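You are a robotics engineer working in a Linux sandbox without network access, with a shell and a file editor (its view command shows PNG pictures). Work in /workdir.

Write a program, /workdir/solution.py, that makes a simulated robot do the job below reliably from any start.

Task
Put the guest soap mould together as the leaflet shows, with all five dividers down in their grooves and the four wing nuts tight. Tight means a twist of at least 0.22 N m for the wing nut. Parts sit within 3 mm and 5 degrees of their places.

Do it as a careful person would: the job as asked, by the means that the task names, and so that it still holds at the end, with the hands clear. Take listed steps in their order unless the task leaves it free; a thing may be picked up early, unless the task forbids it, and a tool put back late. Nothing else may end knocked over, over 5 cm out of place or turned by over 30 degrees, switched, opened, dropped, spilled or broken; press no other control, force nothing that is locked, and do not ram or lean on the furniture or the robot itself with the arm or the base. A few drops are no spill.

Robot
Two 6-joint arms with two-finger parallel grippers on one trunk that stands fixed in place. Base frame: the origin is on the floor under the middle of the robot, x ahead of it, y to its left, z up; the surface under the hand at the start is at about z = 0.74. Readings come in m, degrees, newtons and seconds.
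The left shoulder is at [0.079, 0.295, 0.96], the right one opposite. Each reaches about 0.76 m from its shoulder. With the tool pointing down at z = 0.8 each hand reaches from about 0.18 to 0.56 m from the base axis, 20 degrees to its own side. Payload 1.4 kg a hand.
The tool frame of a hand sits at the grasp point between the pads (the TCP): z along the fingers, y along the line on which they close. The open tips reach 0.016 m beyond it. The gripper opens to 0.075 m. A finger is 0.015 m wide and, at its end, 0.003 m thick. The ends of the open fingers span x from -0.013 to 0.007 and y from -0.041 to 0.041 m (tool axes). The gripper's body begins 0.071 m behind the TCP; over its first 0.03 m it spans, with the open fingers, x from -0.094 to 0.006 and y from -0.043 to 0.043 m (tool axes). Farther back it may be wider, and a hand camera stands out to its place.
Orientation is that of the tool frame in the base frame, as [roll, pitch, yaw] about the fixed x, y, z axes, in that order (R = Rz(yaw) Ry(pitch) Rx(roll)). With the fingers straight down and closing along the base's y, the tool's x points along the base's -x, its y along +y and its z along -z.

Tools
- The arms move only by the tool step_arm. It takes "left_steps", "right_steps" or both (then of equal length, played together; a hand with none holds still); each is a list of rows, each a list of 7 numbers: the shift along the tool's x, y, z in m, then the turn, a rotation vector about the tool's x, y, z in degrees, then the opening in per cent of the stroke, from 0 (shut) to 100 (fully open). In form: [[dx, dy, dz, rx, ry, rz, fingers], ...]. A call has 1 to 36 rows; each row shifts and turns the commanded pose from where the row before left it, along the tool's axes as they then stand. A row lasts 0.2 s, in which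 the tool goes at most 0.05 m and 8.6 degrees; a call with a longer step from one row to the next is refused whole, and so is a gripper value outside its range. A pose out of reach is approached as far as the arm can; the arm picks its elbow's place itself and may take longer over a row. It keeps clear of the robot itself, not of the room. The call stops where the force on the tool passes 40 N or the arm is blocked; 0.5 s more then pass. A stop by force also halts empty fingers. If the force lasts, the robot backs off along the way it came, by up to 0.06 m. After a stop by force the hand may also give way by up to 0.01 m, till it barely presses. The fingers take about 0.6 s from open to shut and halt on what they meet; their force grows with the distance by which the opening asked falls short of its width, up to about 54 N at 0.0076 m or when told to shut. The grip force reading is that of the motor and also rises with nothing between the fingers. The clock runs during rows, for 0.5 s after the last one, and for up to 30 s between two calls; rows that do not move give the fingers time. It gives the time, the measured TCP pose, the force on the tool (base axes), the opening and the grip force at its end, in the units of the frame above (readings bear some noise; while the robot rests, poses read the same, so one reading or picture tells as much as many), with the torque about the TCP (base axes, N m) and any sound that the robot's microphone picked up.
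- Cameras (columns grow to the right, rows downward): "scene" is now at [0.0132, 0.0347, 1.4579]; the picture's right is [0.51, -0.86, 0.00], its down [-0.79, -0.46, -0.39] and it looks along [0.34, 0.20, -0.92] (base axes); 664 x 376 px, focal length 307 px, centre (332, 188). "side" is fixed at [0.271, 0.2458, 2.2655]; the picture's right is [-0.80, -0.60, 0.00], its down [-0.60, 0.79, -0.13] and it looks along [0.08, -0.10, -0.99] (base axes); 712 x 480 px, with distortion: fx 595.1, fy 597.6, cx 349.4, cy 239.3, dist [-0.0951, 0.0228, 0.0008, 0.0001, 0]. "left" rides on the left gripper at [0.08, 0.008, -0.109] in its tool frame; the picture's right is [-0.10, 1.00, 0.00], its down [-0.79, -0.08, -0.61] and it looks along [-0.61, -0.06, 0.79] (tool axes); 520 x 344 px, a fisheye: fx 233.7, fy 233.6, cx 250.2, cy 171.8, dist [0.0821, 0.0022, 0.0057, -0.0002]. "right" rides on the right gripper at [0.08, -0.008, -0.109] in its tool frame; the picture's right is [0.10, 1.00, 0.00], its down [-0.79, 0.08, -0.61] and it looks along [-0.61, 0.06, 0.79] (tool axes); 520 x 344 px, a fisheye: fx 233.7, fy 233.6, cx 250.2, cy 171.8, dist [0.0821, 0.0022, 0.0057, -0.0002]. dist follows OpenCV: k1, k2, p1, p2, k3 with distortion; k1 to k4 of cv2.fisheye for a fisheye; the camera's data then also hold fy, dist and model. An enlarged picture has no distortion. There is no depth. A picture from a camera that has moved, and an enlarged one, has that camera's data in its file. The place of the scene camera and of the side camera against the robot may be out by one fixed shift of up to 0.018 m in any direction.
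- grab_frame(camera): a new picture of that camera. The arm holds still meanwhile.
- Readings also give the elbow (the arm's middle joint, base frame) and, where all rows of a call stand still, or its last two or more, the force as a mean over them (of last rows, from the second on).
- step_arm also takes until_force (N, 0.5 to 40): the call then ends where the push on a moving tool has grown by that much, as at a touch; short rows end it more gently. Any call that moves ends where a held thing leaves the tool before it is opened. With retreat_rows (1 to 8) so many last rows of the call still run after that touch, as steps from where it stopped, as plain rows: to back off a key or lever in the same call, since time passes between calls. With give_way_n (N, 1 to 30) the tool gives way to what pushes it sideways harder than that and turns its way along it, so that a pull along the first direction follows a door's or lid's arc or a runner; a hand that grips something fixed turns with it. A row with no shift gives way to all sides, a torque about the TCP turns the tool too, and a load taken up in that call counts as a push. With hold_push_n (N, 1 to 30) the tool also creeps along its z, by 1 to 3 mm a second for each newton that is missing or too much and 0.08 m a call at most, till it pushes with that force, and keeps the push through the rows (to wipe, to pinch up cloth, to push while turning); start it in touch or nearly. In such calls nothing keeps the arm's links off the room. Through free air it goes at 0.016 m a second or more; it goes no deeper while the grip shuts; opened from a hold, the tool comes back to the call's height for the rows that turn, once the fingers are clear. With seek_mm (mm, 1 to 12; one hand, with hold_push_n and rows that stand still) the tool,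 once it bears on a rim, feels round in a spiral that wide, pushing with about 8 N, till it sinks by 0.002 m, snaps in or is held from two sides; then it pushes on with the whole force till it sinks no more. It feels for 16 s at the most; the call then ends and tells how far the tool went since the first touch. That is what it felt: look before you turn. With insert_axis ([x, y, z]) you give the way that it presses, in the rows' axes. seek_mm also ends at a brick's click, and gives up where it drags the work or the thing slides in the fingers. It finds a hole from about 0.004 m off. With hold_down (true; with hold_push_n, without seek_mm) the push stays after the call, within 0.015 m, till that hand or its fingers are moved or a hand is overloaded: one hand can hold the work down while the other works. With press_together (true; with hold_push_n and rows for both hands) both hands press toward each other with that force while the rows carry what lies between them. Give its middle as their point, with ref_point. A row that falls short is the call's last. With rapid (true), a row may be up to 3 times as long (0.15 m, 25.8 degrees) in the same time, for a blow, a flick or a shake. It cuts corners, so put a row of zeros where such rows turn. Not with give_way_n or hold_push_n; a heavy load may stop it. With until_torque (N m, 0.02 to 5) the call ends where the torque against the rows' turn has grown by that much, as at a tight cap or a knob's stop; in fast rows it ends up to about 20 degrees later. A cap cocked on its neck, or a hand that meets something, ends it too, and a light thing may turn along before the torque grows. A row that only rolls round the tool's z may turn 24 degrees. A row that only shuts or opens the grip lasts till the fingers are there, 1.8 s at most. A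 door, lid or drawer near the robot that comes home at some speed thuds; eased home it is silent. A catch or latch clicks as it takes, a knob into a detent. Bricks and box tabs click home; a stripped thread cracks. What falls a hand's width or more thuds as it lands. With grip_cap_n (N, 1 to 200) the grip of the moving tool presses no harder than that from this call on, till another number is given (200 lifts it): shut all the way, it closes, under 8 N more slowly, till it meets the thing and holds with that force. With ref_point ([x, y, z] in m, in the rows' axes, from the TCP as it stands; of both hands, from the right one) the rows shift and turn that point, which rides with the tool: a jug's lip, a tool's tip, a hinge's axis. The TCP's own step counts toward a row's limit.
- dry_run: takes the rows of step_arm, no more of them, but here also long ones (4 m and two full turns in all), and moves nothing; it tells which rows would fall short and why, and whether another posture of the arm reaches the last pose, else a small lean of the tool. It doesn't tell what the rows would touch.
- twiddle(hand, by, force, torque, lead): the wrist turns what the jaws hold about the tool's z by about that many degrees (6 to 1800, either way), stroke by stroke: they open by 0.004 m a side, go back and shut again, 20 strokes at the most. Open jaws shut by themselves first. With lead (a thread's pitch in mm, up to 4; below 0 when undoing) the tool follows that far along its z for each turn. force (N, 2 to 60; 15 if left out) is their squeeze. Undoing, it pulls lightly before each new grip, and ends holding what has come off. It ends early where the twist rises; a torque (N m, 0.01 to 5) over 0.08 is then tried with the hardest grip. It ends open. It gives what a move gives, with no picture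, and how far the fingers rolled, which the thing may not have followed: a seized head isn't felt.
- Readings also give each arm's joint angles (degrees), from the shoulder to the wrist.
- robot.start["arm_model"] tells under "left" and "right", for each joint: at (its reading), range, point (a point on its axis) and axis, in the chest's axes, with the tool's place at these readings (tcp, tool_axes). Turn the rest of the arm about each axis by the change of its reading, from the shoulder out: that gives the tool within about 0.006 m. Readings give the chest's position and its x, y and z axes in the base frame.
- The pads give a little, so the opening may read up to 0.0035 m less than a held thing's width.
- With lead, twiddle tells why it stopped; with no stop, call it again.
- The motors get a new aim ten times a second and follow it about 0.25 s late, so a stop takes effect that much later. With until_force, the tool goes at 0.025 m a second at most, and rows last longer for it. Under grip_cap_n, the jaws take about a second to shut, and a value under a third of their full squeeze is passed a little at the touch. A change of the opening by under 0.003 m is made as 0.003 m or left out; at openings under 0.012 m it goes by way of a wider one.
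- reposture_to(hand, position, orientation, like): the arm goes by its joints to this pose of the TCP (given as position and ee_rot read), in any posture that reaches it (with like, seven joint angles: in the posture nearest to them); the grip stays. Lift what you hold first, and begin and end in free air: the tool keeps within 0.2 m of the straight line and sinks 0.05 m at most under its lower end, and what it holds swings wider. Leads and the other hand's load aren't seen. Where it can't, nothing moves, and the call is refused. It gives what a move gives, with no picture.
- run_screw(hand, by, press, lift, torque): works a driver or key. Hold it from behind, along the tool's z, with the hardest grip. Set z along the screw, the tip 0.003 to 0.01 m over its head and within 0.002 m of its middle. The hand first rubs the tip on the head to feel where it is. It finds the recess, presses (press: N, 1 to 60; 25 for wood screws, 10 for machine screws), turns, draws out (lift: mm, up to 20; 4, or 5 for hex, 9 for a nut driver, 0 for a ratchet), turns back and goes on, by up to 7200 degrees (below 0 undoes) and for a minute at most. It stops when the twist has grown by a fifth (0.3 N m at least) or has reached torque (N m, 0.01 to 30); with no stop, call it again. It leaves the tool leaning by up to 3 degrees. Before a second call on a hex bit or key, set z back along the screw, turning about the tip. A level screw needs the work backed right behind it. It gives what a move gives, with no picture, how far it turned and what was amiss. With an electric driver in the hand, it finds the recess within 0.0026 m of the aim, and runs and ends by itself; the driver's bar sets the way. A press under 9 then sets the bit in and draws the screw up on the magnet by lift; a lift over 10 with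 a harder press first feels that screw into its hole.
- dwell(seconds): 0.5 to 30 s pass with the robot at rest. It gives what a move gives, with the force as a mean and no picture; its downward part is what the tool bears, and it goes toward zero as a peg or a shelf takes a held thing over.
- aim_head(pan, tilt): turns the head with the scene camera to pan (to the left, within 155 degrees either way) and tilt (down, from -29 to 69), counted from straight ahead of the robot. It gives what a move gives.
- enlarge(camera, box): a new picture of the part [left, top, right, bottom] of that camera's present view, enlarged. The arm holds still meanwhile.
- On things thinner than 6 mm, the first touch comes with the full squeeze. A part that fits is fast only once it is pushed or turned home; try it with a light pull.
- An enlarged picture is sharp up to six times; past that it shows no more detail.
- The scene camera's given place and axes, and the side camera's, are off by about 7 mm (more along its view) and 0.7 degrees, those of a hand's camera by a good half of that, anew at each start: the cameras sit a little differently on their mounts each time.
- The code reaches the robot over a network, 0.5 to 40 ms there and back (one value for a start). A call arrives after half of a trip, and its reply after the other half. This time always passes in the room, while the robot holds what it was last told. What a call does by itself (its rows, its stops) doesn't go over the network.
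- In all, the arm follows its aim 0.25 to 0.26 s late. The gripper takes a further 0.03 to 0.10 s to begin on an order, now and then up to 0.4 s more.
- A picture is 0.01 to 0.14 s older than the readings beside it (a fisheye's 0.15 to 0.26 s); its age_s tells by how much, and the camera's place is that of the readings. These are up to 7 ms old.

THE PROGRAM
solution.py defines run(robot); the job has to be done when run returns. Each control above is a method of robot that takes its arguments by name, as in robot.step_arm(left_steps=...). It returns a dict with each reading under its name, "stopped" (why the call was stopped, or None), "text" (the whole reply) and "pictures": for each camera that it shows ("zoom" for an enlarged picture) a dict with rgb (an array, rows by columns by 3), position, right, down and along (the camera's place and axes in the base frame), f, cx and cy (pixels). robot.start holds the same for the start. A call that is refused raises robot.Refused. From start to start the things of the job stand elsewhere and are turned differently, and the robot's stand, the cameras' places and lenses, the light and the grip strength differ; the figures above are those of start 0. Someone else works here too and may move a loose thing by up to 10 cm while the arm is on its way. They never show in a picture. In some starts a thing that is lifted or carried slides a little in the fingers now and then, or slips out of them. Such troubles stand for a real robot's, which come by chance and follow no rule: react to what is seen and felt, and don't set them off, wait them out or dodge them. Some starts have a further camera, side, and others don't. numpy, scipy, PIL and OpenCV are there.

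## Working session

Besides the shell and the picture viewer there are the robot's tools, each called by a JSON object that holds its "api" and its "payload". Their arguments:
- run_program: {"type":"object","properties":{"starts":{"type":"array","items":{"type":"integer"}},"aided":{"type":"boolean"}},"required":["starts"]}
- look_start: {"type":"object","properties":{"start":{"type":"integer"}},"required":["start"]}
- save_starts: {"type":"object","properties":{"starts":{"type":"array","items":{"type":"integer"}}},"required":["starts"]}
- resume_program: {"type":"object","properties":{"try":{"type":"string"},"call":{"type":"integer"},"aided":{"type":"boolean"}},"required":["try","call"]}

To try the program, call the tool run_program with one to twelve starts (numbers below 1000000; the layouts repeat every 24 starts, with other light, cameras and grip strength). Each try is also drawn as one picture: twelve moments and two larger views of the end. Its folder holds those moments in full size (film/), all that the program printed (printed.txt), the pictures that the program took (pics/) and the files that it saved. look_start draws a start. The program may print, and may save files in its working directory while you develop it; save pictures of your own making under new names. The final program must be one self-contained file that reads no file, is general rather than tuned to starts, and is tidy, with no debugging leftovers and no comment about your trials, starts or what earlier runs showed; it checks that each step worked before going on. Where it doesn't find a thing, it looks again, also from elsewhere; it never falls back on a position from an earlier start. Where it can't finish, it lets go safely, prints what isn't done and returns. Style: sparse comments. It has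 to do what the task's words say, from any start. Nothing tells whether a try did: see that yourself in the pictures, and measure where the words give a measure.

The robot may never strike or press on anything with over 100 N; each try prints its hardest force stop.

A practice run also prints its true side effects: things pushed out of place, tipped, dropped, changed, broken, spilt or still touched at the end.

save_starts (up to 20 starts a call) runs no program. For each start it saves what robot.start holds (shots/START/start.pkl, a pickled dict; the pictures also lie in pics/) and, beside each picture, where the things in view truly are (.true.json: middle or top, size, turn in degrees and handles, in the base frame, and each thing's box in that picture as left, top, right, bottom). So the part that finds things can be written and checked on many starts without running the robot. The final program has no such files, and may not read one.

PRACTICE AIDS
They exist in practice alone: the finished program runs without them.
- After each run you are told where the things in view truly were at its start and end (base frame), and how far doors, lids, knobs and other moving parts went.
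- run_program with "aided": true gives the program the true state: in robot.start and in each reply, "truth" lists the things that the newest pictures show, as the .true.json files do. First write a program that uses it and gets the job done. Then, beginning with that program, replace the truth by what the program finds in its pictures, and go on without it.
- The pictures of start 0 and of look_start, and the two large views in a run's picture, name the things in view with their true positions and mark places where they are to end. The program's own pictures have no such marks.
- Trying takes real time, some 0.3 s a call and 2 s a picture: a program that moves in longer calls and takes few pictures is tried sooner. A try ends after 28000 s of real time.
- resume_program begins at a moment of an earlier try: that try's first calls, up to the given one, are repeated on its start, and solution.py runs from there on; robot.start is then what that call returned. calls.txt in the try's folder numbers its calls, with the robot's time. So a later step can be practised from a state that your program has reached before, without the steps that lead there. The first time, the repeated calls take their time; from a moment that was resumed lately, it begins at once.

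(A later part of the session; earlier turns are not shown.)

```bash
cd /workdir && cat src/i_hands.py
```

```text
# ---------------------------------------------------------------- handling

SLIDE = 7 * MM


def parked(arm):
    return np.array([75 * np.sign(arm.chain.root[1]), 0, 83, 97, 0, 0]) * DEG


class Hands:
    def __init__(self, robot):
        self.robot = robot
        self.arms = [Arm(robot, hand) for hand in HANDS]
        self.eyes = Eyes(robot, self.arms)
        self.parts = self.eyes.parts
        self.survey = Survey(self.eyes)
        self.planner = Planner(self.arms, self.survey)
        self.working, self.thread, self.calibrated = None, None, []

    @property
    def base(self):
        return self.eyes.of("base")[0]

    def route(self, arm, goal):
        """Poses that lead to the goal, no higher than it takes to clear everything on the way."""
        ground = self.planner.ground(arm.held)
        body = hand_skin(round(max(arm.width, arm.opening), 3))
        if arm.held:
            body = np.vstack([body, apply(arm.held.T @ shift(z=-SLIDE), lattice(arm.held.shape.block(), 0.015))])
        best = (np.inf, None)
        for radii in ((0, 1), (0.26, 0.46), (0.26, 0.40), (0.3, 0.34)):
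            stops = []
            for T in (arm.tool.T, goal):
                out = (T[:3, 3] - arm.chain.root) * (1, 1, 0)
                stops.append(pose(p=unit(out) * np.clip(np.linalg.norm(out), *radii) - out) @ T)
            knots = [arm.angles_for(T) for T in (arm.tool.T, *stops, goal)]
            path = [knots[0]]
            for a, b in zip(knots, knots[1:]):
                path += list(np.linspace(a, b, 1 + int(np.ceil(2.5 * arm.strides(a, b, 0.6) - 0.01)))[1:])
            poses, read = np.array([(arm.true_pose(q), arm.chain.pose(q)) for q in path]).swapaxes(0, 1)
            lift = np.maximum(0.014 - ground.gap(poses, body, 0.014), 0)
            lift = np.array([lift[max(i - 2, 0):i + 3].max() for i in range(len(lift))])
            lift = np.minimum(np.maximum.accumulate(lift), np.maximum.accumulate(lift[::-1])[::-1])
            poses[:, 2, 3] += lift
            read[:, 2, 3] += lift
            q, spare = arm.chain.solve(read)
            strain = np.maximum(arm.chain.limits[:, 0] - q, q - np.minimum(arm.chain.limits[:, 1], FOLDED + 5 * DEG)).max() + 3 * DEG
            cost = lift.max() + 0.0003 * len(path) + 4 * max(-spare.min(), 0) + 2 * max(strain, 0)
            best = min(best, (cost, poses), key=lambda b: b[0])
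        if best[0] > 0.3:
            raise Trouble("the way is blocked")
        return best[1]

    def travel(self, arm, goal):
        poses = self.route(arm, goal)
        arm.along([poses[0]], 0.012, list(poses[2:-1:2]) + [poses[-1]], [goal])
        arm.trim(goal, 0.35)

    def park(self):
        if self.working:
            self.travel(self.working, self.working.true_pose(parked(self.working)))
        self.working = None

    def use(self, arm):
        if self.working is not arm:
            self.park()
            self.working = arm
        if arm not in self.calibrated:
            self.calibrate(arm)
            self.calibrated.append(arm)

    def calibrate(self, arm):
        """Looks at the fingertips and the table from a few postures."""
        toward = self.base.world[:2, 3] - arm.chain.root[:2]
        mounted = seen = 0
        arm.opening = STROKE
        for swing, twist_, lean in ((-5, 0, -15), (10, 45, 0), (-15, -45, 0), (20, 0, 0), (0, 20, -25), (-30, 0, 0)):
            angle = np.arctan2(toward[1], toward[0]) + swing * DEG * np.sign(arm.chain.root[1]) * -1
            spot = arm.chain.root[:2] + 0.39 * np.array([np.cos(angle), np.sin(angle)])
            self.travel(arm, flat(*spot, angle + twist_ * DEG, TABLE + 0.16) @ DOWN @ turn(y=lean * DEG))
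            mounted = mounted or self.eyes.calibrate_mount(arm)
            if mounted:
                self.eyes.fit(arm, self.eyes.view(arm), {p: level(p, DISTURBED * 0.5) for p in self.parts if p.parent is None}, (6, 4, 2, 1))
                seen += 1
            if seen == 3:
                return
        if not seen:
            raise Trouble(f"the {arm.hand} camera does not show the fingertips")

    def spot(self, arm, part, wide):
        """Looks at a part on the table or in the rack from close by."""
        view = self.eyes.view(arm, [part.middle] * (part.kind == "nut"))
        root = part.parent or part
        if part.kind == "nut":
            self.eyes.fit(arm, view)
            angles, span, step = (range(-90, 90, 6), 0.012, MM) if wide else (range(-8, 9, 2), 0.003, 0.5 * MM)
            search(view, part, self.parts, [turn(z=a * DEG) for a in angles], grid(span, span, 0, step), step)
            support, count = self.eyes.fit(arm, view, reaches=(1, 0.5)).support(part)
            log("  spot nut %.2f/%d" % (support, count))
        else:
            fit = self.eyes.fit(arm, view, {root: level(root, DISTURBED)} if wide else None, (8, 5, 3, 2, 1, 0.5) if wide else (3, 2, 1, 0.5))
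            support, count = fit.support(part)
            log("  spot %.2f/%d across %.2f/%d" % (support, count, *fit.support(part, across=True)), part.kind in WALLS and groove_side(view, part, self.parts))
        if support < 0.45 or count < 15:
            raise Lost(f"the {part.shape.name} is not where it was")
        return view

    def reach(self, arm, T, within):
        arm.glide(T, 0.006)
        arm.trim(T, 0.35)
        e = arm.error(T)  # dev
        arm.settle(T, within, 2)
        log("   reach", e / U, arm.error(T) / U, arm.force)
        return np.all(np.abs(arm.error(T)) < 2 * within)

    def take(self, move):
        """Picks a part up, unless a close look shows that it faces the other way."""
        part, arm, grasps = move.part, move.arm, GRASPS[move.part.kind]
        self.use(arm)
        grip = tipped(move.tip) @ grasps.poses[move.grasp]
        rise = part.shape.size[2] - apply(grasps.poses[move.grasp], TIP * UP)[2]
        arm.opening = max(grasps.opening(move.grasp, move.tip), 0.04)
        self.travel(arm, shift(z=rise + 0.03) @ part.world @ grip)
        view = self.spot(arm, part, True)
        if part.kind in WALLS and groove_side(view, part, self.parts) < -0.25:
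            part.T = part.T @ turn(z=np.pi)
            return
        arm.opening = grasps.opening(move.grasp, move.tip)
        self.reach(arm, shift(z=rise + 0.007) @ part.world @ grip, sigmas(3, 2.5, 4, 1.5, 1.5, 1.5))
        self.spot(arm, part, False)
        if not self.reach(arm, part.world @ grip, sigmas(2, 1.5, 1.2 if part.kind in ("nut", "bar") else 3.5, 1.5, 1.5, 1.5)):
            raise Lost(f"the fingers do not get round the {part.shape.name}")
        off = untwist(inv(part.world @ grip) @ arm.tool.T) * (1, 0, 1, 0, 1, 0)
        arm.jaws(0)
        log("took", part.kind, off / U, "width", arm.width, arm.reply[arm.hand + "_grip_force"])
        thickness = grasps.thickness[move.grasp]
        if not max(thickness - 5 * MM, MM) < arm.width < thickness + 2.5 * MM:
            raise Lost(f"the fingers missed the {part.shape.name}")
        move.origin = part.world
        part.parent, part.T, arm.held, arm.grasped = arm.tool, inv(grasps.poses[move.grasp] @ twist(off)), part, arm.width
        if part.kind in DIVIDERS:
            view = self.close_up(arm)
            search(view, part, [part], turns_about(0.04 * UP, (0, 1, 0), np.arange(-2, 2.1, 0.5)), grid(3 * MM, 0, 0, 0.25 * MM), 0.4 * MM, (0, -1), 0.05, 0.03)
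            Fit([view], [part], {part: sigmas(1.5, 0.3, 0.2, 0.4, 1.2, 0.5)}, reaches=(1, 0.5))
            log("  reference", untwist(grasps.poses[move.grasp] @ twist(off) @ part.T) / U)
        part.gripped = part.T
        arm.glide(shift(z=0.02) @ arm.tool.T, 0.005)

    def let_go(self, move, parent=None):
        move.arm.held = None
        move.part.attach(parent)
        move.arm.jaws(GRASPS[move.part.kind].opening(move.grasp))

    def close_up(self, arm):
        """A view with the held part's near end enlarged."""
        part = arm.held
        near = np.sign(apply(inv(part.T), arm.camera.T[:3, 3])[0]) * min(part.shape.size[0] / 2 - 0.01, 0.08)
        return self.eyes.view(arm, [part.middle if part.kind == "nut" else apply(part.world, (near, 0, 0))])

    def study(self, arm):
        """Looks at the part in the hand, which may have slid, together with what lies below it."""
        part, view = arm.held, self.close_up(arm)
        before, pivot = part.T, apply(inv(part.T), 0.6 * TIP * UP)
        if part.kind == "nut":
            search(view, part, [part], turns_about(pivot, (0, 1, 0), range(-18, 19, 3)), grid(2 * MM, 0, 4 * MM) - 3 * MM * UP, reluctance=0.1)
        else:
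            shifts = grid(4 * MM, 0, 12 * MM, MM) - 9 * MM * UP
            search(view, part, [part], turns_about(pivot, (0, 1, 0), range(-24, 25, 2)), shifts, MM, (0, -1), 0.25, 0.08, (8, 1, 1))
        slid = untwist(inv(before) @ part.T)
        if np.any(np.abs(slid) > sigmas(4.5, 9, 2.6, 9, 3.5, 9)):
            log("  SLID", slid / U)
            part.gripped = part.T
        else:
            part.T = before
        expected = part.gripped @ twist(untwist(inv(part.gripped) @ part.T) * (1, 0, 1, 0, 1, 0))
        fit = self.eyes.fit(arm, view, {part: (sigmas(2, 0.3, 1.0, 0.4, 1.5, 0.5), expected)}, (3, 2, 1, 0.5))
        log("  study", slid[::2] / U[::2], "across %.2f/%d" % fit.support(part, across=True))
        return fit

    def face(self, move):
        """Studies the held part over the mould; makes sure that the mould is there and that the grip is still good."""
        support = self.study(move.arm).support(self.base, *[p for p in self.parts if p.parent is self.base])[0]
        log("  mould %.2f" % support)
        if support < 0.45:
            raise Lost("the mould is not where it was")
        part = move.part
        depth = part.shape.size[2] - apply(inv(part.T), TIP * UP)[2]
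        pivoted = np.linalg.norm(untwist(GRASPS[part.kind].poses[move.grasp] @ part.T)[3:])
        if part.kind not in DIVIDERS and (depth < dict(bar=4, nut=12).get(part.kind, 9) * MM or pivoted > 14 * DEG):
            move.tries = np.inf
            raise Trouble(f"the {part.shape.name} has slid too far in the fingers")

    def set_down(self, move):
        arm, part = move.arm, move.part
        self.travel(arm, shift(z=0.02) @ move.goal @ inv(part.T))
        self.study(arm)
        self.reach(arm, shift(z=0.006) @ move.goal @ inv(part.T), sigmas(3, 3, 3, 1, 1, 2))
        arm.glide(shift(z=-0.003) @ move.goal @ inv(part.T), 0.003)
        arm.wait()
        log("set down", untwist(inv(move.goal) @ part.world) / U)
        self.let_go(move)
        part.T = flat(*part.T[:2, 3], yaw_of(part.T))
        arm.glide(shift(z=part.shape.size[2] + 0.01) @ arm.tool.T, 0.008)

    def drag(self, arm, stud, grasp, pull):
        """Pulls the base by a stud, and tells whether it came along."""
        self.use(arm)
        grip = GRASPS["stud"].poses[grasp]

        def at(z=0.0):
            return pose(p=apply(self.base.world, stud) + z * UP) @ grip

        arm.opening = 0.04
        self.travel(arm, at(0.04))
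        self.spot(arm, self.base, True)
        arm.opening = GRASPS["stud"].opening(grasp)
        self.reach(arm, at(0.024), sigmas(2, 2, 3, 2, 2, 2))
        self.reach(arm, at(), sigmas(1.5, 2, 3, 2, 2, 2))
        arm.jaws(0)
        if arm.width < 2 * MM:
            raise Lost("the fingers missed the stud")
        start, before = arm.tool.T, apply(self.base.T, stud)
        arm.glide(pose(p=pull + 0.008 * unit(pull)) @ start, 0.006)
        arm.wait()
        log("dragged", pull / MM, (arm.tool.T - start)[:3, 3] / MM, "width", arm.width, "force", arm.force)
        arm.shake(arm.tool.T, 1.2)
        self.base.T = dragged(self.base.T, stud, (arm.tool.T - start)[:3, 3])[-1]
        expected = self.base.T  # dev
        arm.jaws(GRASPS["stud"].opening(grasp))
        arm.glide(shift(z=0.045) @ arm.tool.T)
        view = self.eyes.view(arm)
        search(view, self.base, self.parts, turns_about(stud, UP, range(-16, 17)), grid(0.008, 0.008, 0, 2 * MM), 2 * MM)
        support = self.eyes.fit(arm, view, {self.base: level(self.base, DISTURBED)}).support(self.base)[0]
        log("   base off model", untwist(inv(expected) @ self.base.T) / U, support)
        if support < 0.45:
            raise Lost("the base did not follow")
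        return (apply(self.base.T, stud) - before) @ pull > 0.3 * pull @ pull

    def insert(self, move):
        arm, part = move.arm, move.part
        mating = Mating(self.eyes, move)
        self.travel(arm, mating.hover())
        for attempt in range(4):
            arm.shake(mating.hover())
            arm.trim(mating.hover(), 0.7)
            self.face(move)
            if mating.enter(attempt):
                break
            mating.withdraw()
        else:
            raise Trouble(f"the {part.shape.name} does not go in")
        part.slot, part.nominal = move.slot, SLOTS[part.kind][move.slot] @ mating.way
        self.let_go(move, self.base)
        part.T = seat = inv(self.base.world) @ mating.seat()
        arm.glide(shift(z=0.045) @ arm.tool.T, 0.008)
        view = self.eyes.view(arm)
        self.eyes.fit(arm, view, {part: sigmas(1, 1, 2, 1, 1, 0.5)})
        search(view, part, self.parts, turns_about((0, 0, 0), (0, 1, 0), range(-14, 15)), grid(0, 0, 0.014, MM) + 0.012 * UP, MM, (0,), 0.25, 0.07)
        fit = self.eyes.fit(arm, view, {part: sigmas(1, 1, 2, 1, 1, 0.5)}, (2, 1, 0.5))
        ends = apply(inv(seat) @ part.T, np.outer((-0.5, 0.5), (mating.length, 0, 0)))
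        log("  placed", part.kind, untwist(inv(part.nominal) @ part.T) / U, ends[:, 2] / MM, "%.2f/%d" % fit.support(part), "across %.2f/%d" % fit.support(part, across=True))
        part.done = ends[:, 2].max() < 4.5 * MM and fit.support(part)[0] > 0.4
        if not part.done:
            part.slot = None
            part.attach(None)

    def screw(self, move):
        """Starts the nut in the hand, or takes up one that is on its stud already, and runs it down until it is tight."""
        arm, nut = move.arm, move.part
        thread = self.thread = Threading(self.eyes, move)
        if arm.held:
            self.travel(arm, thread.aim(14))
            for attempt in range(4):
                arm.shake(thread.aim(12))
                arm.trim(thread.aim(12), 0.7)
                self.face(move)
                if thread.start(attempt):
                    break
            else:
                raise Trouble("the wing nut does not take on its stud")
            nut.slot = move.slot
            thread.swing_back(True)
        else:
            self.use(arm)
            arm.opening = Threading.OPEN
            self.travel(arm, thread.around(35))
            thread.inspect()
            self.reach(arm, thread.around(), sigmas(2, 2, 1.5, 2, 2, 3))
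        for stroke in range(20):
            if thread.stroke():
                break
            thread.swing_back(stroke % 4 == 3)
        else:
            raise Trouble("the wing nut does not come tight")
        thread.release()
        arm.wait(3)
        arm.glide(shift(z=0.035) @ arm.tool.T, 0.008)
        thread.inspect()
        nut.done = thread.height < 3 - ENTRY["nut"] / MM
```

```bash
cd /workdir && cat src/i_mate.py src/i_nut.py src/j_job.py
```

```text
ON_STUDS = ("long", "bar")
BACK = 10.5


class Mating:
    """Steers a held part over its slot.

    A stance is, in mm: the shift toward the end away from the camera, then the sideways shift of that end and of the
    near end, then the heights of their lower corners.
    """

    def __init__(self, eyes, move):
        self.eyes, self.arm, self.part, self.kind, self.slot = eyes, move.arm, move.part, move.part.kind, move.slot
        self.base, self.length = eyes.of("base")[0], self.part.shape.size[0]
        self.way = turn(z=np.pi * round(yaw_of(inv(self.base.world @ SLOTS[self.kind][self.slot]) @ move.goal) / np.pi))
        self.far = -np.sign(apply(inv(self.part.T), self.arm.camera.T[:3, 3])[0])
        self.entry = ENTRY[self.kind] / MM

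    def seat(self):
        """Where the part belongs, going by where the walls that hold its ends have come to stand."""
        T = SLOTS[self.kind][self.slot]
        hosts = [p for p in self.eyes.of(dict(short="long", yellow="short", blue="long").get(self.kind)) if p.slot is not None]
        if len(hosts) == 2:
            ends = apply(T, np.outer((-0.5, 0.5), (self.length, 0, 0))) + WALL_H * UP
            for end in ends:
                host = min(hosts, key=lambda p: np.linalg.norm(p.T[:3, 3] - end))
                end[:] = apply(host.T @ inv(host.nominal), end)
            T = flat(*ends.mean(0)[:2], np.arctan2(*(ends[1] - ends[0])[1::-1]), T[2, 3])
        return self.base.world @ T @ self.way

    def aim(self, *stance):
        x, far_y, near_y, far_z, near_z = np.array(stance) * MM
        slant = turn(0, self.far * (near_z - far_z) / self.length, self.far * (far_y - near_y) / self.length)
        return self.seat() @ shift(self.far * x, (far_y + near_y) / 2, (far_z + near_z) / 2) @ slant @ inv(self.part.T)

    def stance(self):
        ends = apply(inv(self.seat()) @ self.part.world, np.outer((0.5, -0.5), (self.far * self.length, 0, 0))) / MM
        return np.r_[self.far * ends[:, 0].mean(), ends[:, 1], ends[:, 2]]

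    def steer(self, *legs):
        """Each leg is a stance and the number of rows to get there."""
        stances = [self.stance()]
        for *stance, rows in legs:
            stances += list(np.linspace(stances[-1], stance, rows + 1)[1:])
        return self.arm.run(self.arm.track([self.aim(*stance) for stance in stances[1:]]))

    def over(self, height):
        return self.aim(0, 0, 0, height, height)

    def hover(self):
        if self.kind in ON_STUDS:
            return self.over(self.entry + 18)
        return self.aim(-BACK, 0, 0, self.entry + 15, self.entry + 27)

    def onto_studs(self):
        above, below = self.over(self.entry + 4), self.entry - 9
        self.arm.glide(above, 0.003)
        self.arm.settle(above, sigmas(1, 1, 2.5, 0.8, 0.5, 0.4), 4)
        log("  above", self.stance())
        self.steer((0, 0, 0, below, below, 5))
        for size in (2.2, 3):
            log("  pressed", self.stance(), self.arm.force)
            if self.stance()[3:].max() < self.entry - 4.5:
                return True
            self.arm.shake(self.over(below), size)
        return self.stance()[3:].max() < self.entry - 4.5

    def into_grooves(self, attempt):
        """The far end dips into the mould and feels along the wall for its groove; then the near end comes down."""
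        top, push, wide = WALL_H / MM, 3.5, 4.5 + 0.7 * attempt
        low, high = top - 11 - 1.5 * attempt, top + 7
        sweep = ((0.55 * wide, 2), (-wide, 6), (wide, 7), (0, 3))
        follow = -1 if self.kind == "blue" else 1
        self.steer((-BACK - attempt, 0, 0, low, high, 7))
        log("  dipped", self.stance(), self.arm.force)
        self.steer((push, 0, 0, low, high, 5), *[(push, y, follow * y, low, high, rows) for y, rows in sweep], (push, 0, 0, top - 10, top - 10, 7))
        log("  lowered", self.stance(), self.arm.force)
        if self.stance()[4] > top - 6.5:
            self.steer(*[(push, 0, y, top - 10, top - 10, rows) for y, rows in sweep], (1.5, 0, 0, top - 12, top - 12, 2))
            log("  swept", self.stance(), self.arm.force)
        return self.stance()[3:].max() < top - 5

    def enter(self, attempt):
        return (self.onto_studs() if self.kind in ON_STUDS else self.into_grooves(attempt)) and self.press_home(attempt)

    def press_home(self, attempt):
        """Goes down in stages, so that a jam is felt before it is forced, and shakes the part where it sticks."""
        height, stage, jams = self.stance()[3:].mean(), 11, 0
        while jams < 3:
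            goal = height - stage if height > stage + 2 else -3.5
            self.steer((0, 0, 0, goal, goal, 1 + int((height - goal) / 5)))
            if goal < 0 or self.stance()[3:].mean() > goal + 4.5:
                self.arm.shake(self.over(goal - 2 * jams * (goal < 0)), 2.1 + 0.3 * jams)
            height = self.stance()[3:].mean()
            log("  down", self.stance(), self.arm.force)
            if self.stance()[3:].max() < 2 and goal < -2.5 or abs(self.stance()[0]) > 6.5:
                break
            jams, stage = (jams + 1, 11) if height > goal + 4.5 else (jams, 16)
        self.arm.run([self.arm.q] * 2)
        return height < (7 if attempt == 0 else 18)

    def withdraw(self):
        *place, far, near = self.stance()
        lift = max(self.entry + 6 - min(far, near), 0)
        self.steer((*np.clip(place, -2, 2), far + lift, near + lift, 1 + int(lift / 6)))
        self.arm.glide(self.hover(), 0.005)


class Threading:
    """Starts a held nut on its stud and runs it down. Heights are in mm over the stud's tip, angles in degrees clockwise."""

    TIGHT, OPEN = 0.42, 0.054

    def __init__(self, eyes, move):
        self.eyes, self.arm, self.nut, self.base = eyes, move.arm, move.part, eyes.of("base")[0]
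        self.stud, self.yaw = STUDS[move.slot], yaw_of(move.goal)
        self.grip = inv(GRASPS["nut"].poses[move.grasp]) @ shift(z=-1.5 * MM)
        self.height = -4.5 if move.arm.held else self.place()[2]

    def aim(self, z, angle=0.0, aside=(0, 0), grip=None):
        tip = apply(self.base.world, self.stud) + np.r_[aside, z] * MM
        return flat(*tip[:2], self.yaw - angle * DEG, tip[2]) @ inv(self.nut.T if grip is None else grip)

    def place(self):
        return (self.nut.world[:3, 3] - apply(self.base.world, self.stud)) / MM

    def angle(self):
        return wrap(self.yaw - yaw_of(self.nut.world) - np.pi / 2) / DEG + 90

    def say(self, tag):  # dev
        log("  ", tag, self.place(), "%.1f" % self.angle(), self.arm.force, self.arm.torque, self.arm.width)

    def sweep(self, z, start, end, step, grip=None):
        return self.arm.track([self.aim(z, a, grip=grip) for a in np.linspace(start, end, 2 + int(abs(end - start) / step))[1:]])

    def start(self, attempt):
        """Feels for the stud's tip, makes half a turn, and tells by a light pull whether the thread has taken."""
        arm, press = self.arm, -7 - attempt % 3
        arm.glide(self.aim(4), 0.003)
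        arm.settle(self.aim(4), sigmas(0.8, 0.8, 2, 1, 1, 1), 4)
        self.say("above")
        radii = np.r_[np.linspace(0.5, 2.5 + 0.6 * attempt, 18 + 4 * attempt), np.linspace(2, 0, 4)]
        spiral = [self.aim(press, 0, r * np.array([np.cos(0.8 * k), np.sin(0.8 * k)])) for k, r in enumerate(radii)]
        arm.run(arm.track(line(arm.tool.T, self.aim(press), 0.002) + spiral))
        self.say("spiral")
        arm.run(self.sweep(press - 2, 0, 180, 7.8))
        self.say("turned")
        before = self.place()[2]
        arm.run(arm.track([self.aim(before + z, 180) for z in (3, 7, 7)]))
        self.say("pulled")
        taken = self.place()[2] < before + 4.5
        if taken:
            arm.run(arm.track([self.aim(self.height, 180)] * 2))
        else:
            arm.run(self.sweep(0, 180, 0, 7.8))
            arm.glide(self.aim(12), 0.004)
        return taken

    def seat(self, yaw):
        """Notes where the nut sits on its stud, turned so that the next stroke has most of its range ahead."""
        self.nut.parent, self.nut.T = self.base, flat(*self.stud[:2], yaw - yaw_of(self.base.world), STUD_TOP + self.height * MM)
        if not -20 < self.angle() <= 160:
            self.nut.T = self.nut.T @ turn(z=np.pi)
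        self.nut.nominal = self.nut.T

    def around(self, above=0.0):
        return self.aim(self.height + above, self.angle(), grip=self.grip)

    def release(self):
        self.height = max(self.height - 0.5, -ENTRY["nut"] / MM)
        self.arm.held, self.arm.opening = None, self.OPEN
        self.seat(yaw_of(self.nut.world))

    def inspect(self):
        """Finds how high the nut sits and how it is turned."""
        view = self.eyes.view(self.arm, [self.nut.middle])
        self.eyes.fit(self.arm, view)
        shifts = grid(MM, MM, 7 * MM) + (-6 - self.height) * MM * UP
        search(view, self.nut, self.eyes.parts, turns_about((0, 0, 0), UP, range(-90, 90, 5)), shifts, reluctance=0.02)
        self.eyes.fit(self.arm, view, {self.nut: sigmas(0.3, 0.3, 1, 0.5, 0.5, 3)}, (1, 0.5))
        log("  placed nut", self.place(), untwist(inv(self.nut.nominal) @ self.nut.T) / U)
        self.height = float(np.clip(self.place()[2], -ENTRY["nut"] / MM, -4.5))
        self.seat(yaw_of(self.nut.world))

    def swing_back(self, look):
        arm, end = self.arm, self.angle()
        self.release()
        arm.run([arm.chain.angles(arm.aim)] + self.sweep(self.height, end, self.angle(), 23, self.grip), rapid=True)
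        arm.trim(self.around(), 0.3)
        if look:
            self.eyes.fit(arm, self.eyes.view(arm))
        e = arm.error(self.around())  # dev
        arm.settle(self.around(), sigmas(2.5, 2.5, 2, 2.5, 2.5, 4), 2)
        log("   back", e / U)

    def stroke(self):
        """Grips the hub and turns it on by half a turn, slowly once the bar is near; tells whether it came tight."""
        arm, nut, z = self.arm, self.nut, self.height - 0.5
        nut.attach(arm.tool)
        nut.T[1, 3] = 0
        arm.held, arm.grasped, arm.opening = nut, 0.018, 0
        free = z > -9.8
        path = [arm.chain.angles(arm.aim)] + self.sweep(z, self.angle(), 180, 23 if free else 7.8)
        stopped = arm.run(path, until_torque=0.33, rapid=free)
        self.say("stroke")
        while stopped:
            start = self.angle()
            for extra in range(4, 25, 4):
                arm.run(arm.track([self.aim(z, start + extra)] * 3))
                self.say("  extra %d" % extra)
                if arm.torque[2] > self.TIGHT:
                    arm.run([arm.q] * 2)
                    return True
            stopped = self.angle() < 170 and arm.run(self.sweep(z, self.angle(), 180, 7.8), until_torque=0.33)
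        return False


# ---------------------------------------------------------------- the job

class Job(Hands):
    PATIENCE = 16

    def __init__(self, robot):
        super().__init__(robot)
        self.move = self.place = None
        self.pulls_left = 0

    def loose(self, kind=None):
        return [p for p in self.parts if p.kind in SLOTS and p.slot is None and kind in (None, p.kind)]

    def free(self, kind):
        return [i for i in range(len(SLOTS[kind])) if i not in [p.slot for p in self.eyes.of(kind)]]

    def undone(self):
        counts = {kind: len(slots) - sum(p.done for p in self.eyes.of(kind)) for kind, slots in SLOTS.items()}
        return {kind: n for kind, n in counts.items() if n}

    def withdraw(self):
        arm = self.working
        if arm:
            if arm.held and arm.held.slot is not None:
                self.thread.release()
            if not arm.held:
                arm.jaws(min(max(arm.opening, arm.width + 0.014), STROKE))
            arm.glide(shift(z=0.03) @ arm.tool.T, 0.006)
            self.park()

    def take_stock(self):
        """Gets the arms out of the picture and looks over the table, from more sides while anything is missing."""
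        self.withdraw()
        for pan, tilt in ((15, 58), (-15, 55), (42, 55), (10, 45)):
            self.survey.run(pan, tilt)
            log("STOCK", self.survey.missing(), [(p.kind, p.middle[:2].round(3).tolist()) for p in self.loose() if p.parent is None])
            if not self.survey.missing():
                return
        if not self.eyes.of("base"):
            raise Stuck("the mould base is not to be found")

    def put_aside(self, move):
        """Gives a move whose part is in the hand a free spot for its goal."""
        aside = None if move.part.kind in DIVIDERS else self.planner.relay(move.part, begun=move).goal
        move.slot, move.goal = None, move.origin if aside is None else aside

    def deliver(self, move):
        self.use(move.arm)
        move.tries += 1
        if move.tries > 2 and move.part.kind not in DIVIDERS:
            self.put_aside(move)
        if move.slot is None:
            self.set_down(move)
        elif move.part.kind == "nut":
            self.screw(move)
        else:
            self.insert(move)

    def carry_out(self, move):
        log("MOVE", say(move))
        self.move = move
        self.take(move)
        if move.arm.held:
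            self.deliver(move)

    def fetch_base(self):
        """Takes one step toward having the base within easy reach of both arms; tells whether one was needed."""
        planner, base = self.planner, self.base
        if self.place is None:
            self.use(self.arms[0])
            self.place, self.pulls_left = planner.choose_place(base, self.loose(), {kind: self.free(kind) for kind in SLOTS}), 12
            log("PLACE", untwist(inv(base.T) @ self.place) / U)
        if not self.pulls_left:
            return False
        if np.linalg.norm(apply(self.place, STUDS) - apply(base.T, STUDS), axis=1).mean() < 0.012:
            self.place = base.T
        move = planner.clearing(base, self.place, self.loose())
        drag = None if move else planner.next_drag(base, self.place)
        if move:
            self.carry_out(move)
        elif drag:
            self.pulls_left -= 1
            if not self.drag(*drag):
                self.pulls_left //= 3
        elif np.any(self.place != base.T):
            log("base", untwist(inv(self.place) @ base.T) / U)
            self.place = base.T
        else:
            self.pulls_left = 0
        return True

    def step(self):
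        if self.move and self.move.arm.held:
            return self.deliver(self.move)
        self.move = None
        checkpoint(self)
        if self.fetch_base():
            return
        kind = next(iter(self.undone()))
        started = [p for p in self.eyes.of(kind) if p.slot is not None and not p.done]
        if started:
            self.move = self.planner.retightening(started[0])
            self.screw(self.move)
        elif self.loose(kind):
            self.carry_out(self.planner.next_move(self.loose(kind), {i: self.base.world @ SLOTS[kind][i] for i in self.free(kind)}))
        else:
            raise Lost(f"a {SHAPES[kind].name} is missing")

    def work(self):
        play({arm: [parked(arm)] * 3 for arm in self.arms})
        unsure, troubles = True, 0
        for _ in range(90):
            try:
                if unsure:
                    self.take_stock()
                unsure = False
                if not self.undone():
                    break
                self.step()
            except Trouble as trouble:
                log("TROUBLE", trouble.args[0])
                unsure, troubles = True, troubles + 1
                if troubles > self.PATIENCE:
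                    break
                if isinstance(trouble, Stuck):
                    self.place = None
                elif self.move:
                    self.planner.discourage(self.move)

    def finish(self):
        """Leaves the hands empty and clear, and says what is left to do."""
        with suppress(Trouble):
            if self.move and self.move.arm.held and self.move.part.slot is None:
                self.put_aside(self.move)
                self.deliver(self.move)
        with suppress(Trouble):
            self.withdraw()
        for kind, count in self.undone().items():
            print(f"Not done: {count} x {SHAPES[kind].name}")


def run(robot):
    job = Job(robot)
    job.work()
    job.finish()
```

```bash
cd /workdir && cat dev/aid.py dev/cp.py dev/t15.py dev/tr.sh dev/lib.py && ls runs/032_start41 | head -50 && grep -n -E "MOVE|TROUBLE|PLACE|STOCK|dragged|^base|CHECK|cp" runs/032_start41/log.txt | cut -c1-260 | head -40
```

```text
exec(open('/workdir/dev/lib.py').read())
import traceback
LOG=open('log.txt','w'); NPIC=[0]; T0=time.time(); CALLS=[0]
def log(*a): print('%4d %4d'%(time.time()-T0,CALLS[0]),*a,file=LOG,flush=True)
START=int(os.getcwd().split('start')[-1].split('_')[0]) if 'start' in os.getcwd() else 0
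def snap(fit,view,tag):
    NPIC[0]+=1; mosaic([draw(fit,p) for p in view.pictures],f'fit{NPIC[0]:03d}.jpg',cols=len(view.pictures),size=(900,700) if len(view.pictures)>1 else (1040,690))
_fit=Eyes.fit
def fit_logged(self,arm,view,*a,tag='',**k):
    T=arm.tool.T.copy(); old={p:p.T.copy() for p in self.parts}; f=_fit(self,arm,view,*a,**k); snap(f,view,tag)
    log(f'  . fit{NPIC[0]}',arm.hand[0],(untwist(inv(T)@arm.tool.T)/U).round(1),' '.join('%s:%.2f/%d'%(p.kind[:2],*f.support(p)) for p in f.nodes[1:] if sum(m['rim'].sum() for m in f.matches if m['part'] is p)>15))
    if arm.held and arm.held in f.nodes: log('  .    held change',untwist(inv(old[arm.held])@arm.held.T)/U,'sd',np.sqrt(np.diag(f.doubt(arm.held)))/U,'%.2f/%d'%f.support(arm.held))
    return f
Eyes.fit=fit_logged
KNOWN={'stopped','text','clock','position','ee_rot','force','torque','gripper_width','grip_force','joint angles','elbow','chest position','chest axes','head pan, tilt','pictures','truth','mean force'}
TRUTH=[]; BASE=[]; SHOTS=[]
def true_error(job,p):
    c=[t for t in TRUTH if KEY.get(t['name'])==p.kind]
    if not c or not BASE: return None
    b=BASE[0]; Tb=flat(*b['centre'][:2],yaw_of(job.base.world)+wrap(b['yaw']*DEG-yaw_of(job.base.world),np.pi),b['foot_top_z'][0]); M=job.base.world@inv(Tb)
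    t=min(c,key=lambda t:np.linalg.norm(apply(M,t['centre'])-p.middle)); X=apply(p.world,p.shape.hull.corners)[:,2]-job.base.world[2,3]+b['foot_top_z'][0]
    return np.r_[apply(inv(p.world),apply(M,t['centre']))-UP*p.shape.size[2]/2,np.array(t['foot_top_z'])-(X.min(),X.max()),t.get('tilt',0)*MM,np.arccos(min(p.world[2,2],1))/DEG*MM]/MM
_study=Hands.study
def study(self,arm):
    p=arm.held; st=dict(kind=p.kind,T=p.T.copy(),gripped=p.gripped.copy(),cam=arm.camera.T.copy(),width=arm.width)
    f=_study(self,arm); after=p.T; e=true_error(self,p); p.T=st['T']; e0=true_error(self,p); p.T=after
    if e is not None:
        log('  TRUE-model',p.kind,'before',e0.round(1),'after',e.round(1)); st.update(e0=e0,e=e,after=after,shots=SHOTS[-2:],hue=self.eyes.hues[arm.hand],tool=arm.tool.T)
        pickle.dump(st,open(f'study{NPIC[0]:03d}.pkl','wb'))
    return f
Hands.study=study
_insert=Hands.insert
def insert(self,move):
    _insert(self,move); e=true_error(self,move.part)
    if e is not None: log('  TRUE-placed',e.round(1))
Hands.insert=insert
def say(m):
    g=GRASPS[m.part.kind]; return '%s%s %s c%.1f dx%d l%d%s'%(m.part.kind,'>%d'%m.slot if m.slot is not None else ' RELAY',m.arm.hand[0],m.cost,g.along[m.grasp],g.lean[m.grasp],' tip%d/%d'%tuple(np.round(m.tip[::2]/DEG)) if m.tip is not None and m.tip.any() else '') if m.arm else 'impossible '+m.part.kind
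class Counted:
    def __init__(s,r): s.r=r; s.start=r.start; s.Refused=r.Refused
    def __getattr__(s,n):
        f=getattr(s.r,n)
        def g(**k):
            CALLS[0]+=1; r=f(**k)
            if r.get('truth'): TRUTH[:]=r['truth'] if isinstance(r['truth'],list) else r['truth']['things']; BASE[:]=[t for t in TRUTH if t['name']=='mould base'] or BASE
            for k in r.get('pictures',{}): SHOTS.append(r['pictures'][k]); del SHOTS[:-4]
            if r.get('stopped') and 'torque grew' not in r['stopped']: log('  !',n,r['stopped'][:150])
            if 'sound' in r.get('text','').lower() or 'heard' in r.get('text','').lower(): log('  ! sound',[l for l in r['text'].split('\n') if 'sound' in l.lower() or 'heard' in l.lower()])
            return r
        return g
def checkpoint(job):
    st=dict(parts=[(p.kind,p.T,p.slot,p.nominal,job.parts.index(p.parent) if p.parent in job.parts else None) for p in job.parts],
        arms=[{k:v for k,v in a.__dict__.items() if k in('chain','calibration','aim','q','slack','opening','width')}|dict(cam=a.camera.T,tool=a.tool.T) for a in job.arms],
        done=[p.done for p in job.parts],place=job.place,pulls=job.pulls_left,mount=job.survey.mount,head=job.survey.head,hues=job.eyes.hues,cam=job.survey.camera.T,clutter=job.survey.clutter,table=job.survey.table,working=job.working and job.working.hand,calibrated=[a.hand for a in job.calibrated])
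    for a in st['arms']: a['chain']=a['chain'].__dict__; a['calibration']=(a['calibration'].state,a['calibration'].cov)
    import gzip; pickle.dump(st,gzip.open(f'cp{CALLS[0]}.pkl','wb',1)); log('checkpoint')
def restore(robot,path):
    import gzip; st=pickle.load(gzip.open(path,'rb')); reply=robot.start; robot.start=pickle.load(open(f'/workdir/shots/{START%24}/start.pkl','rb'))
    CALLS[0]=int(path.split('cp')[-1][:-4]); job=Job(robot)
    for k,T,slot,nom,_ in st['parts']: p=Part(k,T); p.slot=slot; p.nominal=nom; job.parts.append(p)
    for p,r in zip(job.parts,st['parts']): p.parent=None if r[4] is None else job.parts[r[4]]
    for a,d in zip(job.arms,st['arms']):
        a.chain.__dict__.update(d.pop('chain')); a.calibration.state,a.calibration.cov=d.pop('calibration'); a.camera.T=d.pop('cam'); a.tool.T=d.pop('tool'); a.__dict__.update(d)
    for p,d in zip(job.parts,st.get('done',[p.slot is not None for p in job.parts])): p.done=d
    job.place,job.pulls_left,job.survey.mount,job.survey.head=st.get('place',job.base.T),st.get('pulls',0),st.get('mount',np.eye(4)),st.get('head')
    job.eyes.hues=st['hues']; job.survey.camera=Node(st['cam']); job.survey.clutter=st['clutter']; job.survey.table=st['table']
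    job.working=([a for a in job.arms if a.hand==st['working']]+[None])[0]; job.calibrated=[a for a in job.arms if a.hand in st['calibrated']]
    return job
def nut_shortcut(full=1):
    _stroke,_screw=Threading.stroke,Hands.screw; n=[0]
    def stroke(self):
        self.count=getattr(self,'count',0)+1
        return _stroke(self) or (n[0]>=full and self.count>=1)
    def screw(self,move):
        _screw(self,move)
        if n[0]>=full: move.part.done=True
        n[0]+=move.part.done
    Threading.stroke,Hands.screw=stroke,screw
import os,tempfile,sys
def from_cp(run,n):
    global START
    os.chdir(tempfile.mkdtemp()); exec(open('/workdir/dev/aid.py').read(),globals()); START=int(run.split('start')[1].split('_')[0])
    class R: start=None; Refused=Exception
    globals()['log']=lambda *a: print(*a)
    return restore(R(),f'/workdir/runs/{run}/cp{n}.pkl')
exec(open('/workdir/dev/cp.py').read())
job=from_cp('031_start30',588)
m=job.planner.next_move(job.loose('nut'),{i:job.base.world@SLOTS['nut'][i] for i in job.free('nut')}); print(say(m))
arm=m.arm; g=GRASPS['nut'].poses[m.grasp]; T=shift(z=0.02)@m.part.world@g; arm.tool.T=T; arm.q=arm.angles_for(T); arm.held=m.part; m.part.attach(arm.tool); arm.opening=0; arm.width=0.014
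goal=Threading(job.eyes,m).aim(14); print(T[:3,3],goal[:3,3],arm.q/DEG,arm.angles_for(goal)/DEG,arm.chain.angles(goal)/DEG,arm.chain.solve(T)[1],arm.chain.solve(goal)[1],arm.chain.limits.T/DEG,arm.calibration.state[:6]/DEG,arm.calibration.state[17:20])
src=open('/workdir/src/i_hands.py').read().replace("            best = min(best, (cost, poses)","            print(radii,cost,lift.max(),spare.min(),strain/DEG); best = min(best, (cost, poses)"); exec(src); Hands.route(job,arm,goal)
for d in /workdir/runs/$1_start*; do echo "== ${d##*/} retries: $(grep -c 'TRUE-model\|  study' $d/log.txt) moves $(grep -c MOVE $d/log.txt)"; grep -n "TROUBLE\|SLID\|END\|Error\|  ! " $d/log.txt | cut -c1-150 | head -${2:-14}; done
import glob,pickle,json,sys,os,time
for _f in sorted(glob.glob('/workdir/src/*.py')): exec(compile(open(_f).read(),_f,'exec'))
sys.path.insert(0,'/workdir/dev')
from mos import mosaic
np.set_printoptions(precision=2,suppress=True,linewidth=200)
def truth(s):
    T={}
    for f in glob.glob(f'/workdir/shots/{s%24}/pics/*.true.json'):
        for t in json.load(open(f))['things']: T[(t['name'],tuple(t['centre']))]=t
    return [T[k] for k in sorted(T)]
KEY={'mould base':'base','long mould wall':'long','short mould wall':'short','clamp bar':'bar','long divider':'yellow','short divider':'blue','wing nut':'nut'}
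def true_parts(things,S):
    out=[]
    for t in things:
        k=KEY[t['name']]
        if k in S: out.append(Node(flat(*t['centre'][:2],t['yaw']*DEG,t['foot_top_z'][0]),S[k]))
    return out
def draw(fit,picture,z=2):
    im=cv2.resize(np.clip(picture.rgb,0,255).astype(np.uint8),None,fx=z,fy=z,interpolation=cv2.INTER_CUBIC)
    for m in fit.matches:
        if m['picture'] is not picture: continue
        uv=picture.project(apply(inv(m['view'].camera.world)@m['part'].world,m['X']))
        ok=(m['worth']>0.15)&(np.abs(m['error'])<np.hypot(0.8,0.5*MM*m['scale']))
        for p,o,r in zip(uv,ok,m['rim']):
            cv2.circle(im,tuple(int(v) for v in ((p+0.5)*z-0.5)*16),16,((0,255,0) if r else (0,255,255)) if o else ((255,0,0) if r else (255,0,255)),-1,cv2.LINE_AA,4)
    return im
PAL=np.array([(0,90,0),(120,120,120),(255,170,80),(130,40,20),(255,255,0),(0,80,255),(255,0,255),(255,255,255),(0,0,0),(0,0,0)],np.float32)
def classmap(p):
    c=p.classify(p.rgb).copy(); c[...,GREY]-=c[...,WHITE]+c[...,BLACK]; c[...,STEEL]=0
    return np.clip(c@PAL,0,255).astype(np.uint8)
def add_rack(parts,S):
    dv=[p for p in parts if 'divider' in p.shape.name]
    c=np.mean([p.T[:3,3] for p in dv],0); parts.append(Node(flat(c[0],c[1],yaw_of(dv[0].T)),S['rack'])); return parts
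def group_shots(o):
    G=[]
    for tag,r,p in o:
        if p.get('model')=='fisheye': G.append([p])
        else: G[-1].append(p)
    return G
S=SHAPES
def wire(im,picture,Tc,part,z=1,col=(255,0,0),others=None):
    e=visible_edges(part,View(Node(Tc),[]),others or [part]); uv=picture.project(apply(inv(Tc)@part.world,e['X']))
    for p in uv[picture.inside(uv)]: cv2.circle(im,tuple(int(v) for v in ((p+0.5)*z-0.5)*16),16,col,-1,cv2.LINE_AA,4)
def hull(im,picture,Tc,T,solid,z=1,col=(255,255,0)):
    c=solid.corners; X=np.vstack([c[i]+(c[j]-c[i])*np.linspace(0,1,8)[:,None] for i in range(len(c)) for j in range(i)])
    uv=picture.project(apply(inv(Tc)@T,X)); h=cv2.convexHull(np.clip((uv+0.5)*z-0.5,-9999,9999).astype(np.float32)); cv2.polylines(im,[(h*16).astype(np.int32)],True,col,1,cv2.LINE_AA,4)
def bright(picture,z=1): return cv2.resize(np.clip(255*(picture.rgb/255.)**0.65,0,255).astype(np.uint8),None,fx=z,fy=z,interpolation=cv2.INTER_CUBIC)
def read_pose(r,h): return pose(Rotation.from_euler('xyz',r[h+'_ee_rot'],degrees=True).as_matrix(),r[h+'_position'])
MOUNT={}
_st=pickle.load(open('/workdir/shots/0/start.pkl','rb'))
for _h in HANDS: MOUNT[_h]=inv(read_pose(_st,_h))@Picture(_st['pictures'][_h]).given
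U=sigmas(1,1,1,1,1,1)
calls.txt
cp111.pkl
cp12.pkl
cp138.pkl
cp151.pkl
cp167.pkl
cp184.pkl
cp201.pkl
cp218.pkl
cp235.pkl
cp42.pkl
cp76.pkl
cp97.pkl
film
film.png
fit001.jpg
fit002.jpg
fit003.jpg
fit004.jpg
fit005.jpg
fit006.jpg
fit007.jpg
fit008.jpg
fit009.jpg
fit010.jpg
fit011.jpg
fit012.jpg
fit013.jpg
fit014.jpg
fit015.jpg
fit016.jpg
fit017.jpg
fit018.jpg
fit019.jpg
fit020.jpg
fit021.jpg
fit022.jpg
fit023.jpg
fit024.jpg
fit025.jpg
fit026.jpg
fit027.jpg
fit028.jpg
fit029.jpg
fit030.jpg
fit031.jpg
fit032.jpg
log.txt
pics
printed.txt
1:  69   12 STOCK [] [('long', [0.561, 0.253]), ('long', [0.562, 0.315]), ('short', [0.466, 0.358]), ('short', [0.533, 0.426]), ('bar', [0.382, 0.199]), ('bar', [0.448, 0.121]), ('nut', [0.404, -0.009]), ('nut', [0.387, -0.111]), ('nut', [0.44, -0.265]), ('nut
6: 157   24 PLACE [-13.36 193.71   0.08   0.03   0.   -10.  ]
7: 162   24 MOVE bar RELAY l c3.6 dx10 l-10
22: 217   42 MOVE nut RELAY r c3.6 dx0 l-12
42: 301   76 MOVE nut RELAY l c4.0 dx0 l-20
63: 384  106 dragged [-89.21 -11.89   0.03] [-79.43  -5.94   2.43] width 0.0051 force [ 5.34  2.03 -2.28]
70: 423  111 MOVE long>1 l c0.8 dx0 l-10
95: 484  138 TROUBLE no way to bring a long wall to its place
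98: 511  151 STOCK [] [('long', [0.562, 0.315]), ('short', [0.466, 0.358]), ('short', [0.515, 0.005]), ('bar', [0.394, 0.478]), ('bar', [0.448, 0.121]), ('nut', [0.389, -0.239]), ('nut', [0.394, 0.242]), ('nut', [0.44, -0.265]), ('nut', [0.4, -0.184])]
100: 529  151 PLACE [-38.57 136.06  -0.03   0.03  -0.03  10.  ]
101: 534  151 MOVE short RELAY l c9.3 dx12 l-10 tip-28/0
104: 550  154 TROUBLE the short wall is not where it was
107: 583  167 STOCK [] [('long', [0.562, 0.315]), ('short', [0.466, 0.358]), ('short', [0.514, 0.005]), ('bar', [0.394, 0.478]), ('bar', [0.448, 0.121]), ('nut', [0.388, -0.24]), ('nut', [0.394, 0.242]), ('nut', [0.44, -0.266]), ('nut', [0.4, -0.185])]
109: 586  167 MOVE short RELAY l c9.6 dx0 l-18 tip-28/0
112: 597  171 TROUBLE the short wall is not where it was
115: 620  184 STOCK [] [('long', [0.561, 0.315]), ('short', [0.466, 0.358]), ('short', [0.514, 0.005]), ('bar', [0.394, 0.478]), ('bar', [0.448, 0.121]), ('nut', [0.389, -0.24]), ('nut', [0.394, 0.242]), ('nut', [0.44, -0.266]), ('nut', [0.4, -0.185])]
117: 623  184 MOVE short RELAY l c9.8 dx32 l0 tip-28/0
120: 636  188 TROUBLE the short wall is not where it was
123: 659  201 STOCK [] [('long', [0.561, 0.315]), ('short', [0.466, 0.358]), ('short', [0.515, 0.005]), ('bar', [0.394, 0.478]), ('bar', [0.447, 0.121]), ('nut', [0.388, -0.24]), ('nut', [0.394, 0.241]), ('nut', [0.439, -0.265]), ('nut', [0.4, -0.185])]
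125: 661  201 MOVE short RELAY l c10.1 dx-12 l-26 tip-28/0
128: 673  205 TROUBLE the short wall is not where it was
131: 695  218 STOCK [] [('long', [0.561, 0.315]), ('short', [0.465, 0.358]), ('short', [0.514, 0.002]), ('bar', [0.394, 0.478]), ('bar', [0.447, 0.121]), ('nut', [0.388, -0.241]), ('nut', [0.394, 0.241]), ('nut', [0.439, -0.266]), ('nut', [0.4, -0.185])]
133: 696  218 MOVE short RELAY l c10.6 dx46 l-10 tip-28/0
136: 708  222 TROUBLE the short wall is not where it was
139: 729  235 STOCK [] [('long', [0.561, 0.315]), ('short', [0.465, 0.358]), ('short', [0.514, 0.005]), ('bar', [0.447, 0.121]), ('bar', [0.394, 0.478]), ('nut', [0.388, -0.24]), ('nut', [0.394, 0.241]), ('nut', [0.44, -0.266]), ('nut', [0.4, -0.185])]
141: 732  235 MOVE short RELAY r c10.7 dx32 l-10 tip-28/0
144: 744  239 TROUBLE the short wall is not where it was
```

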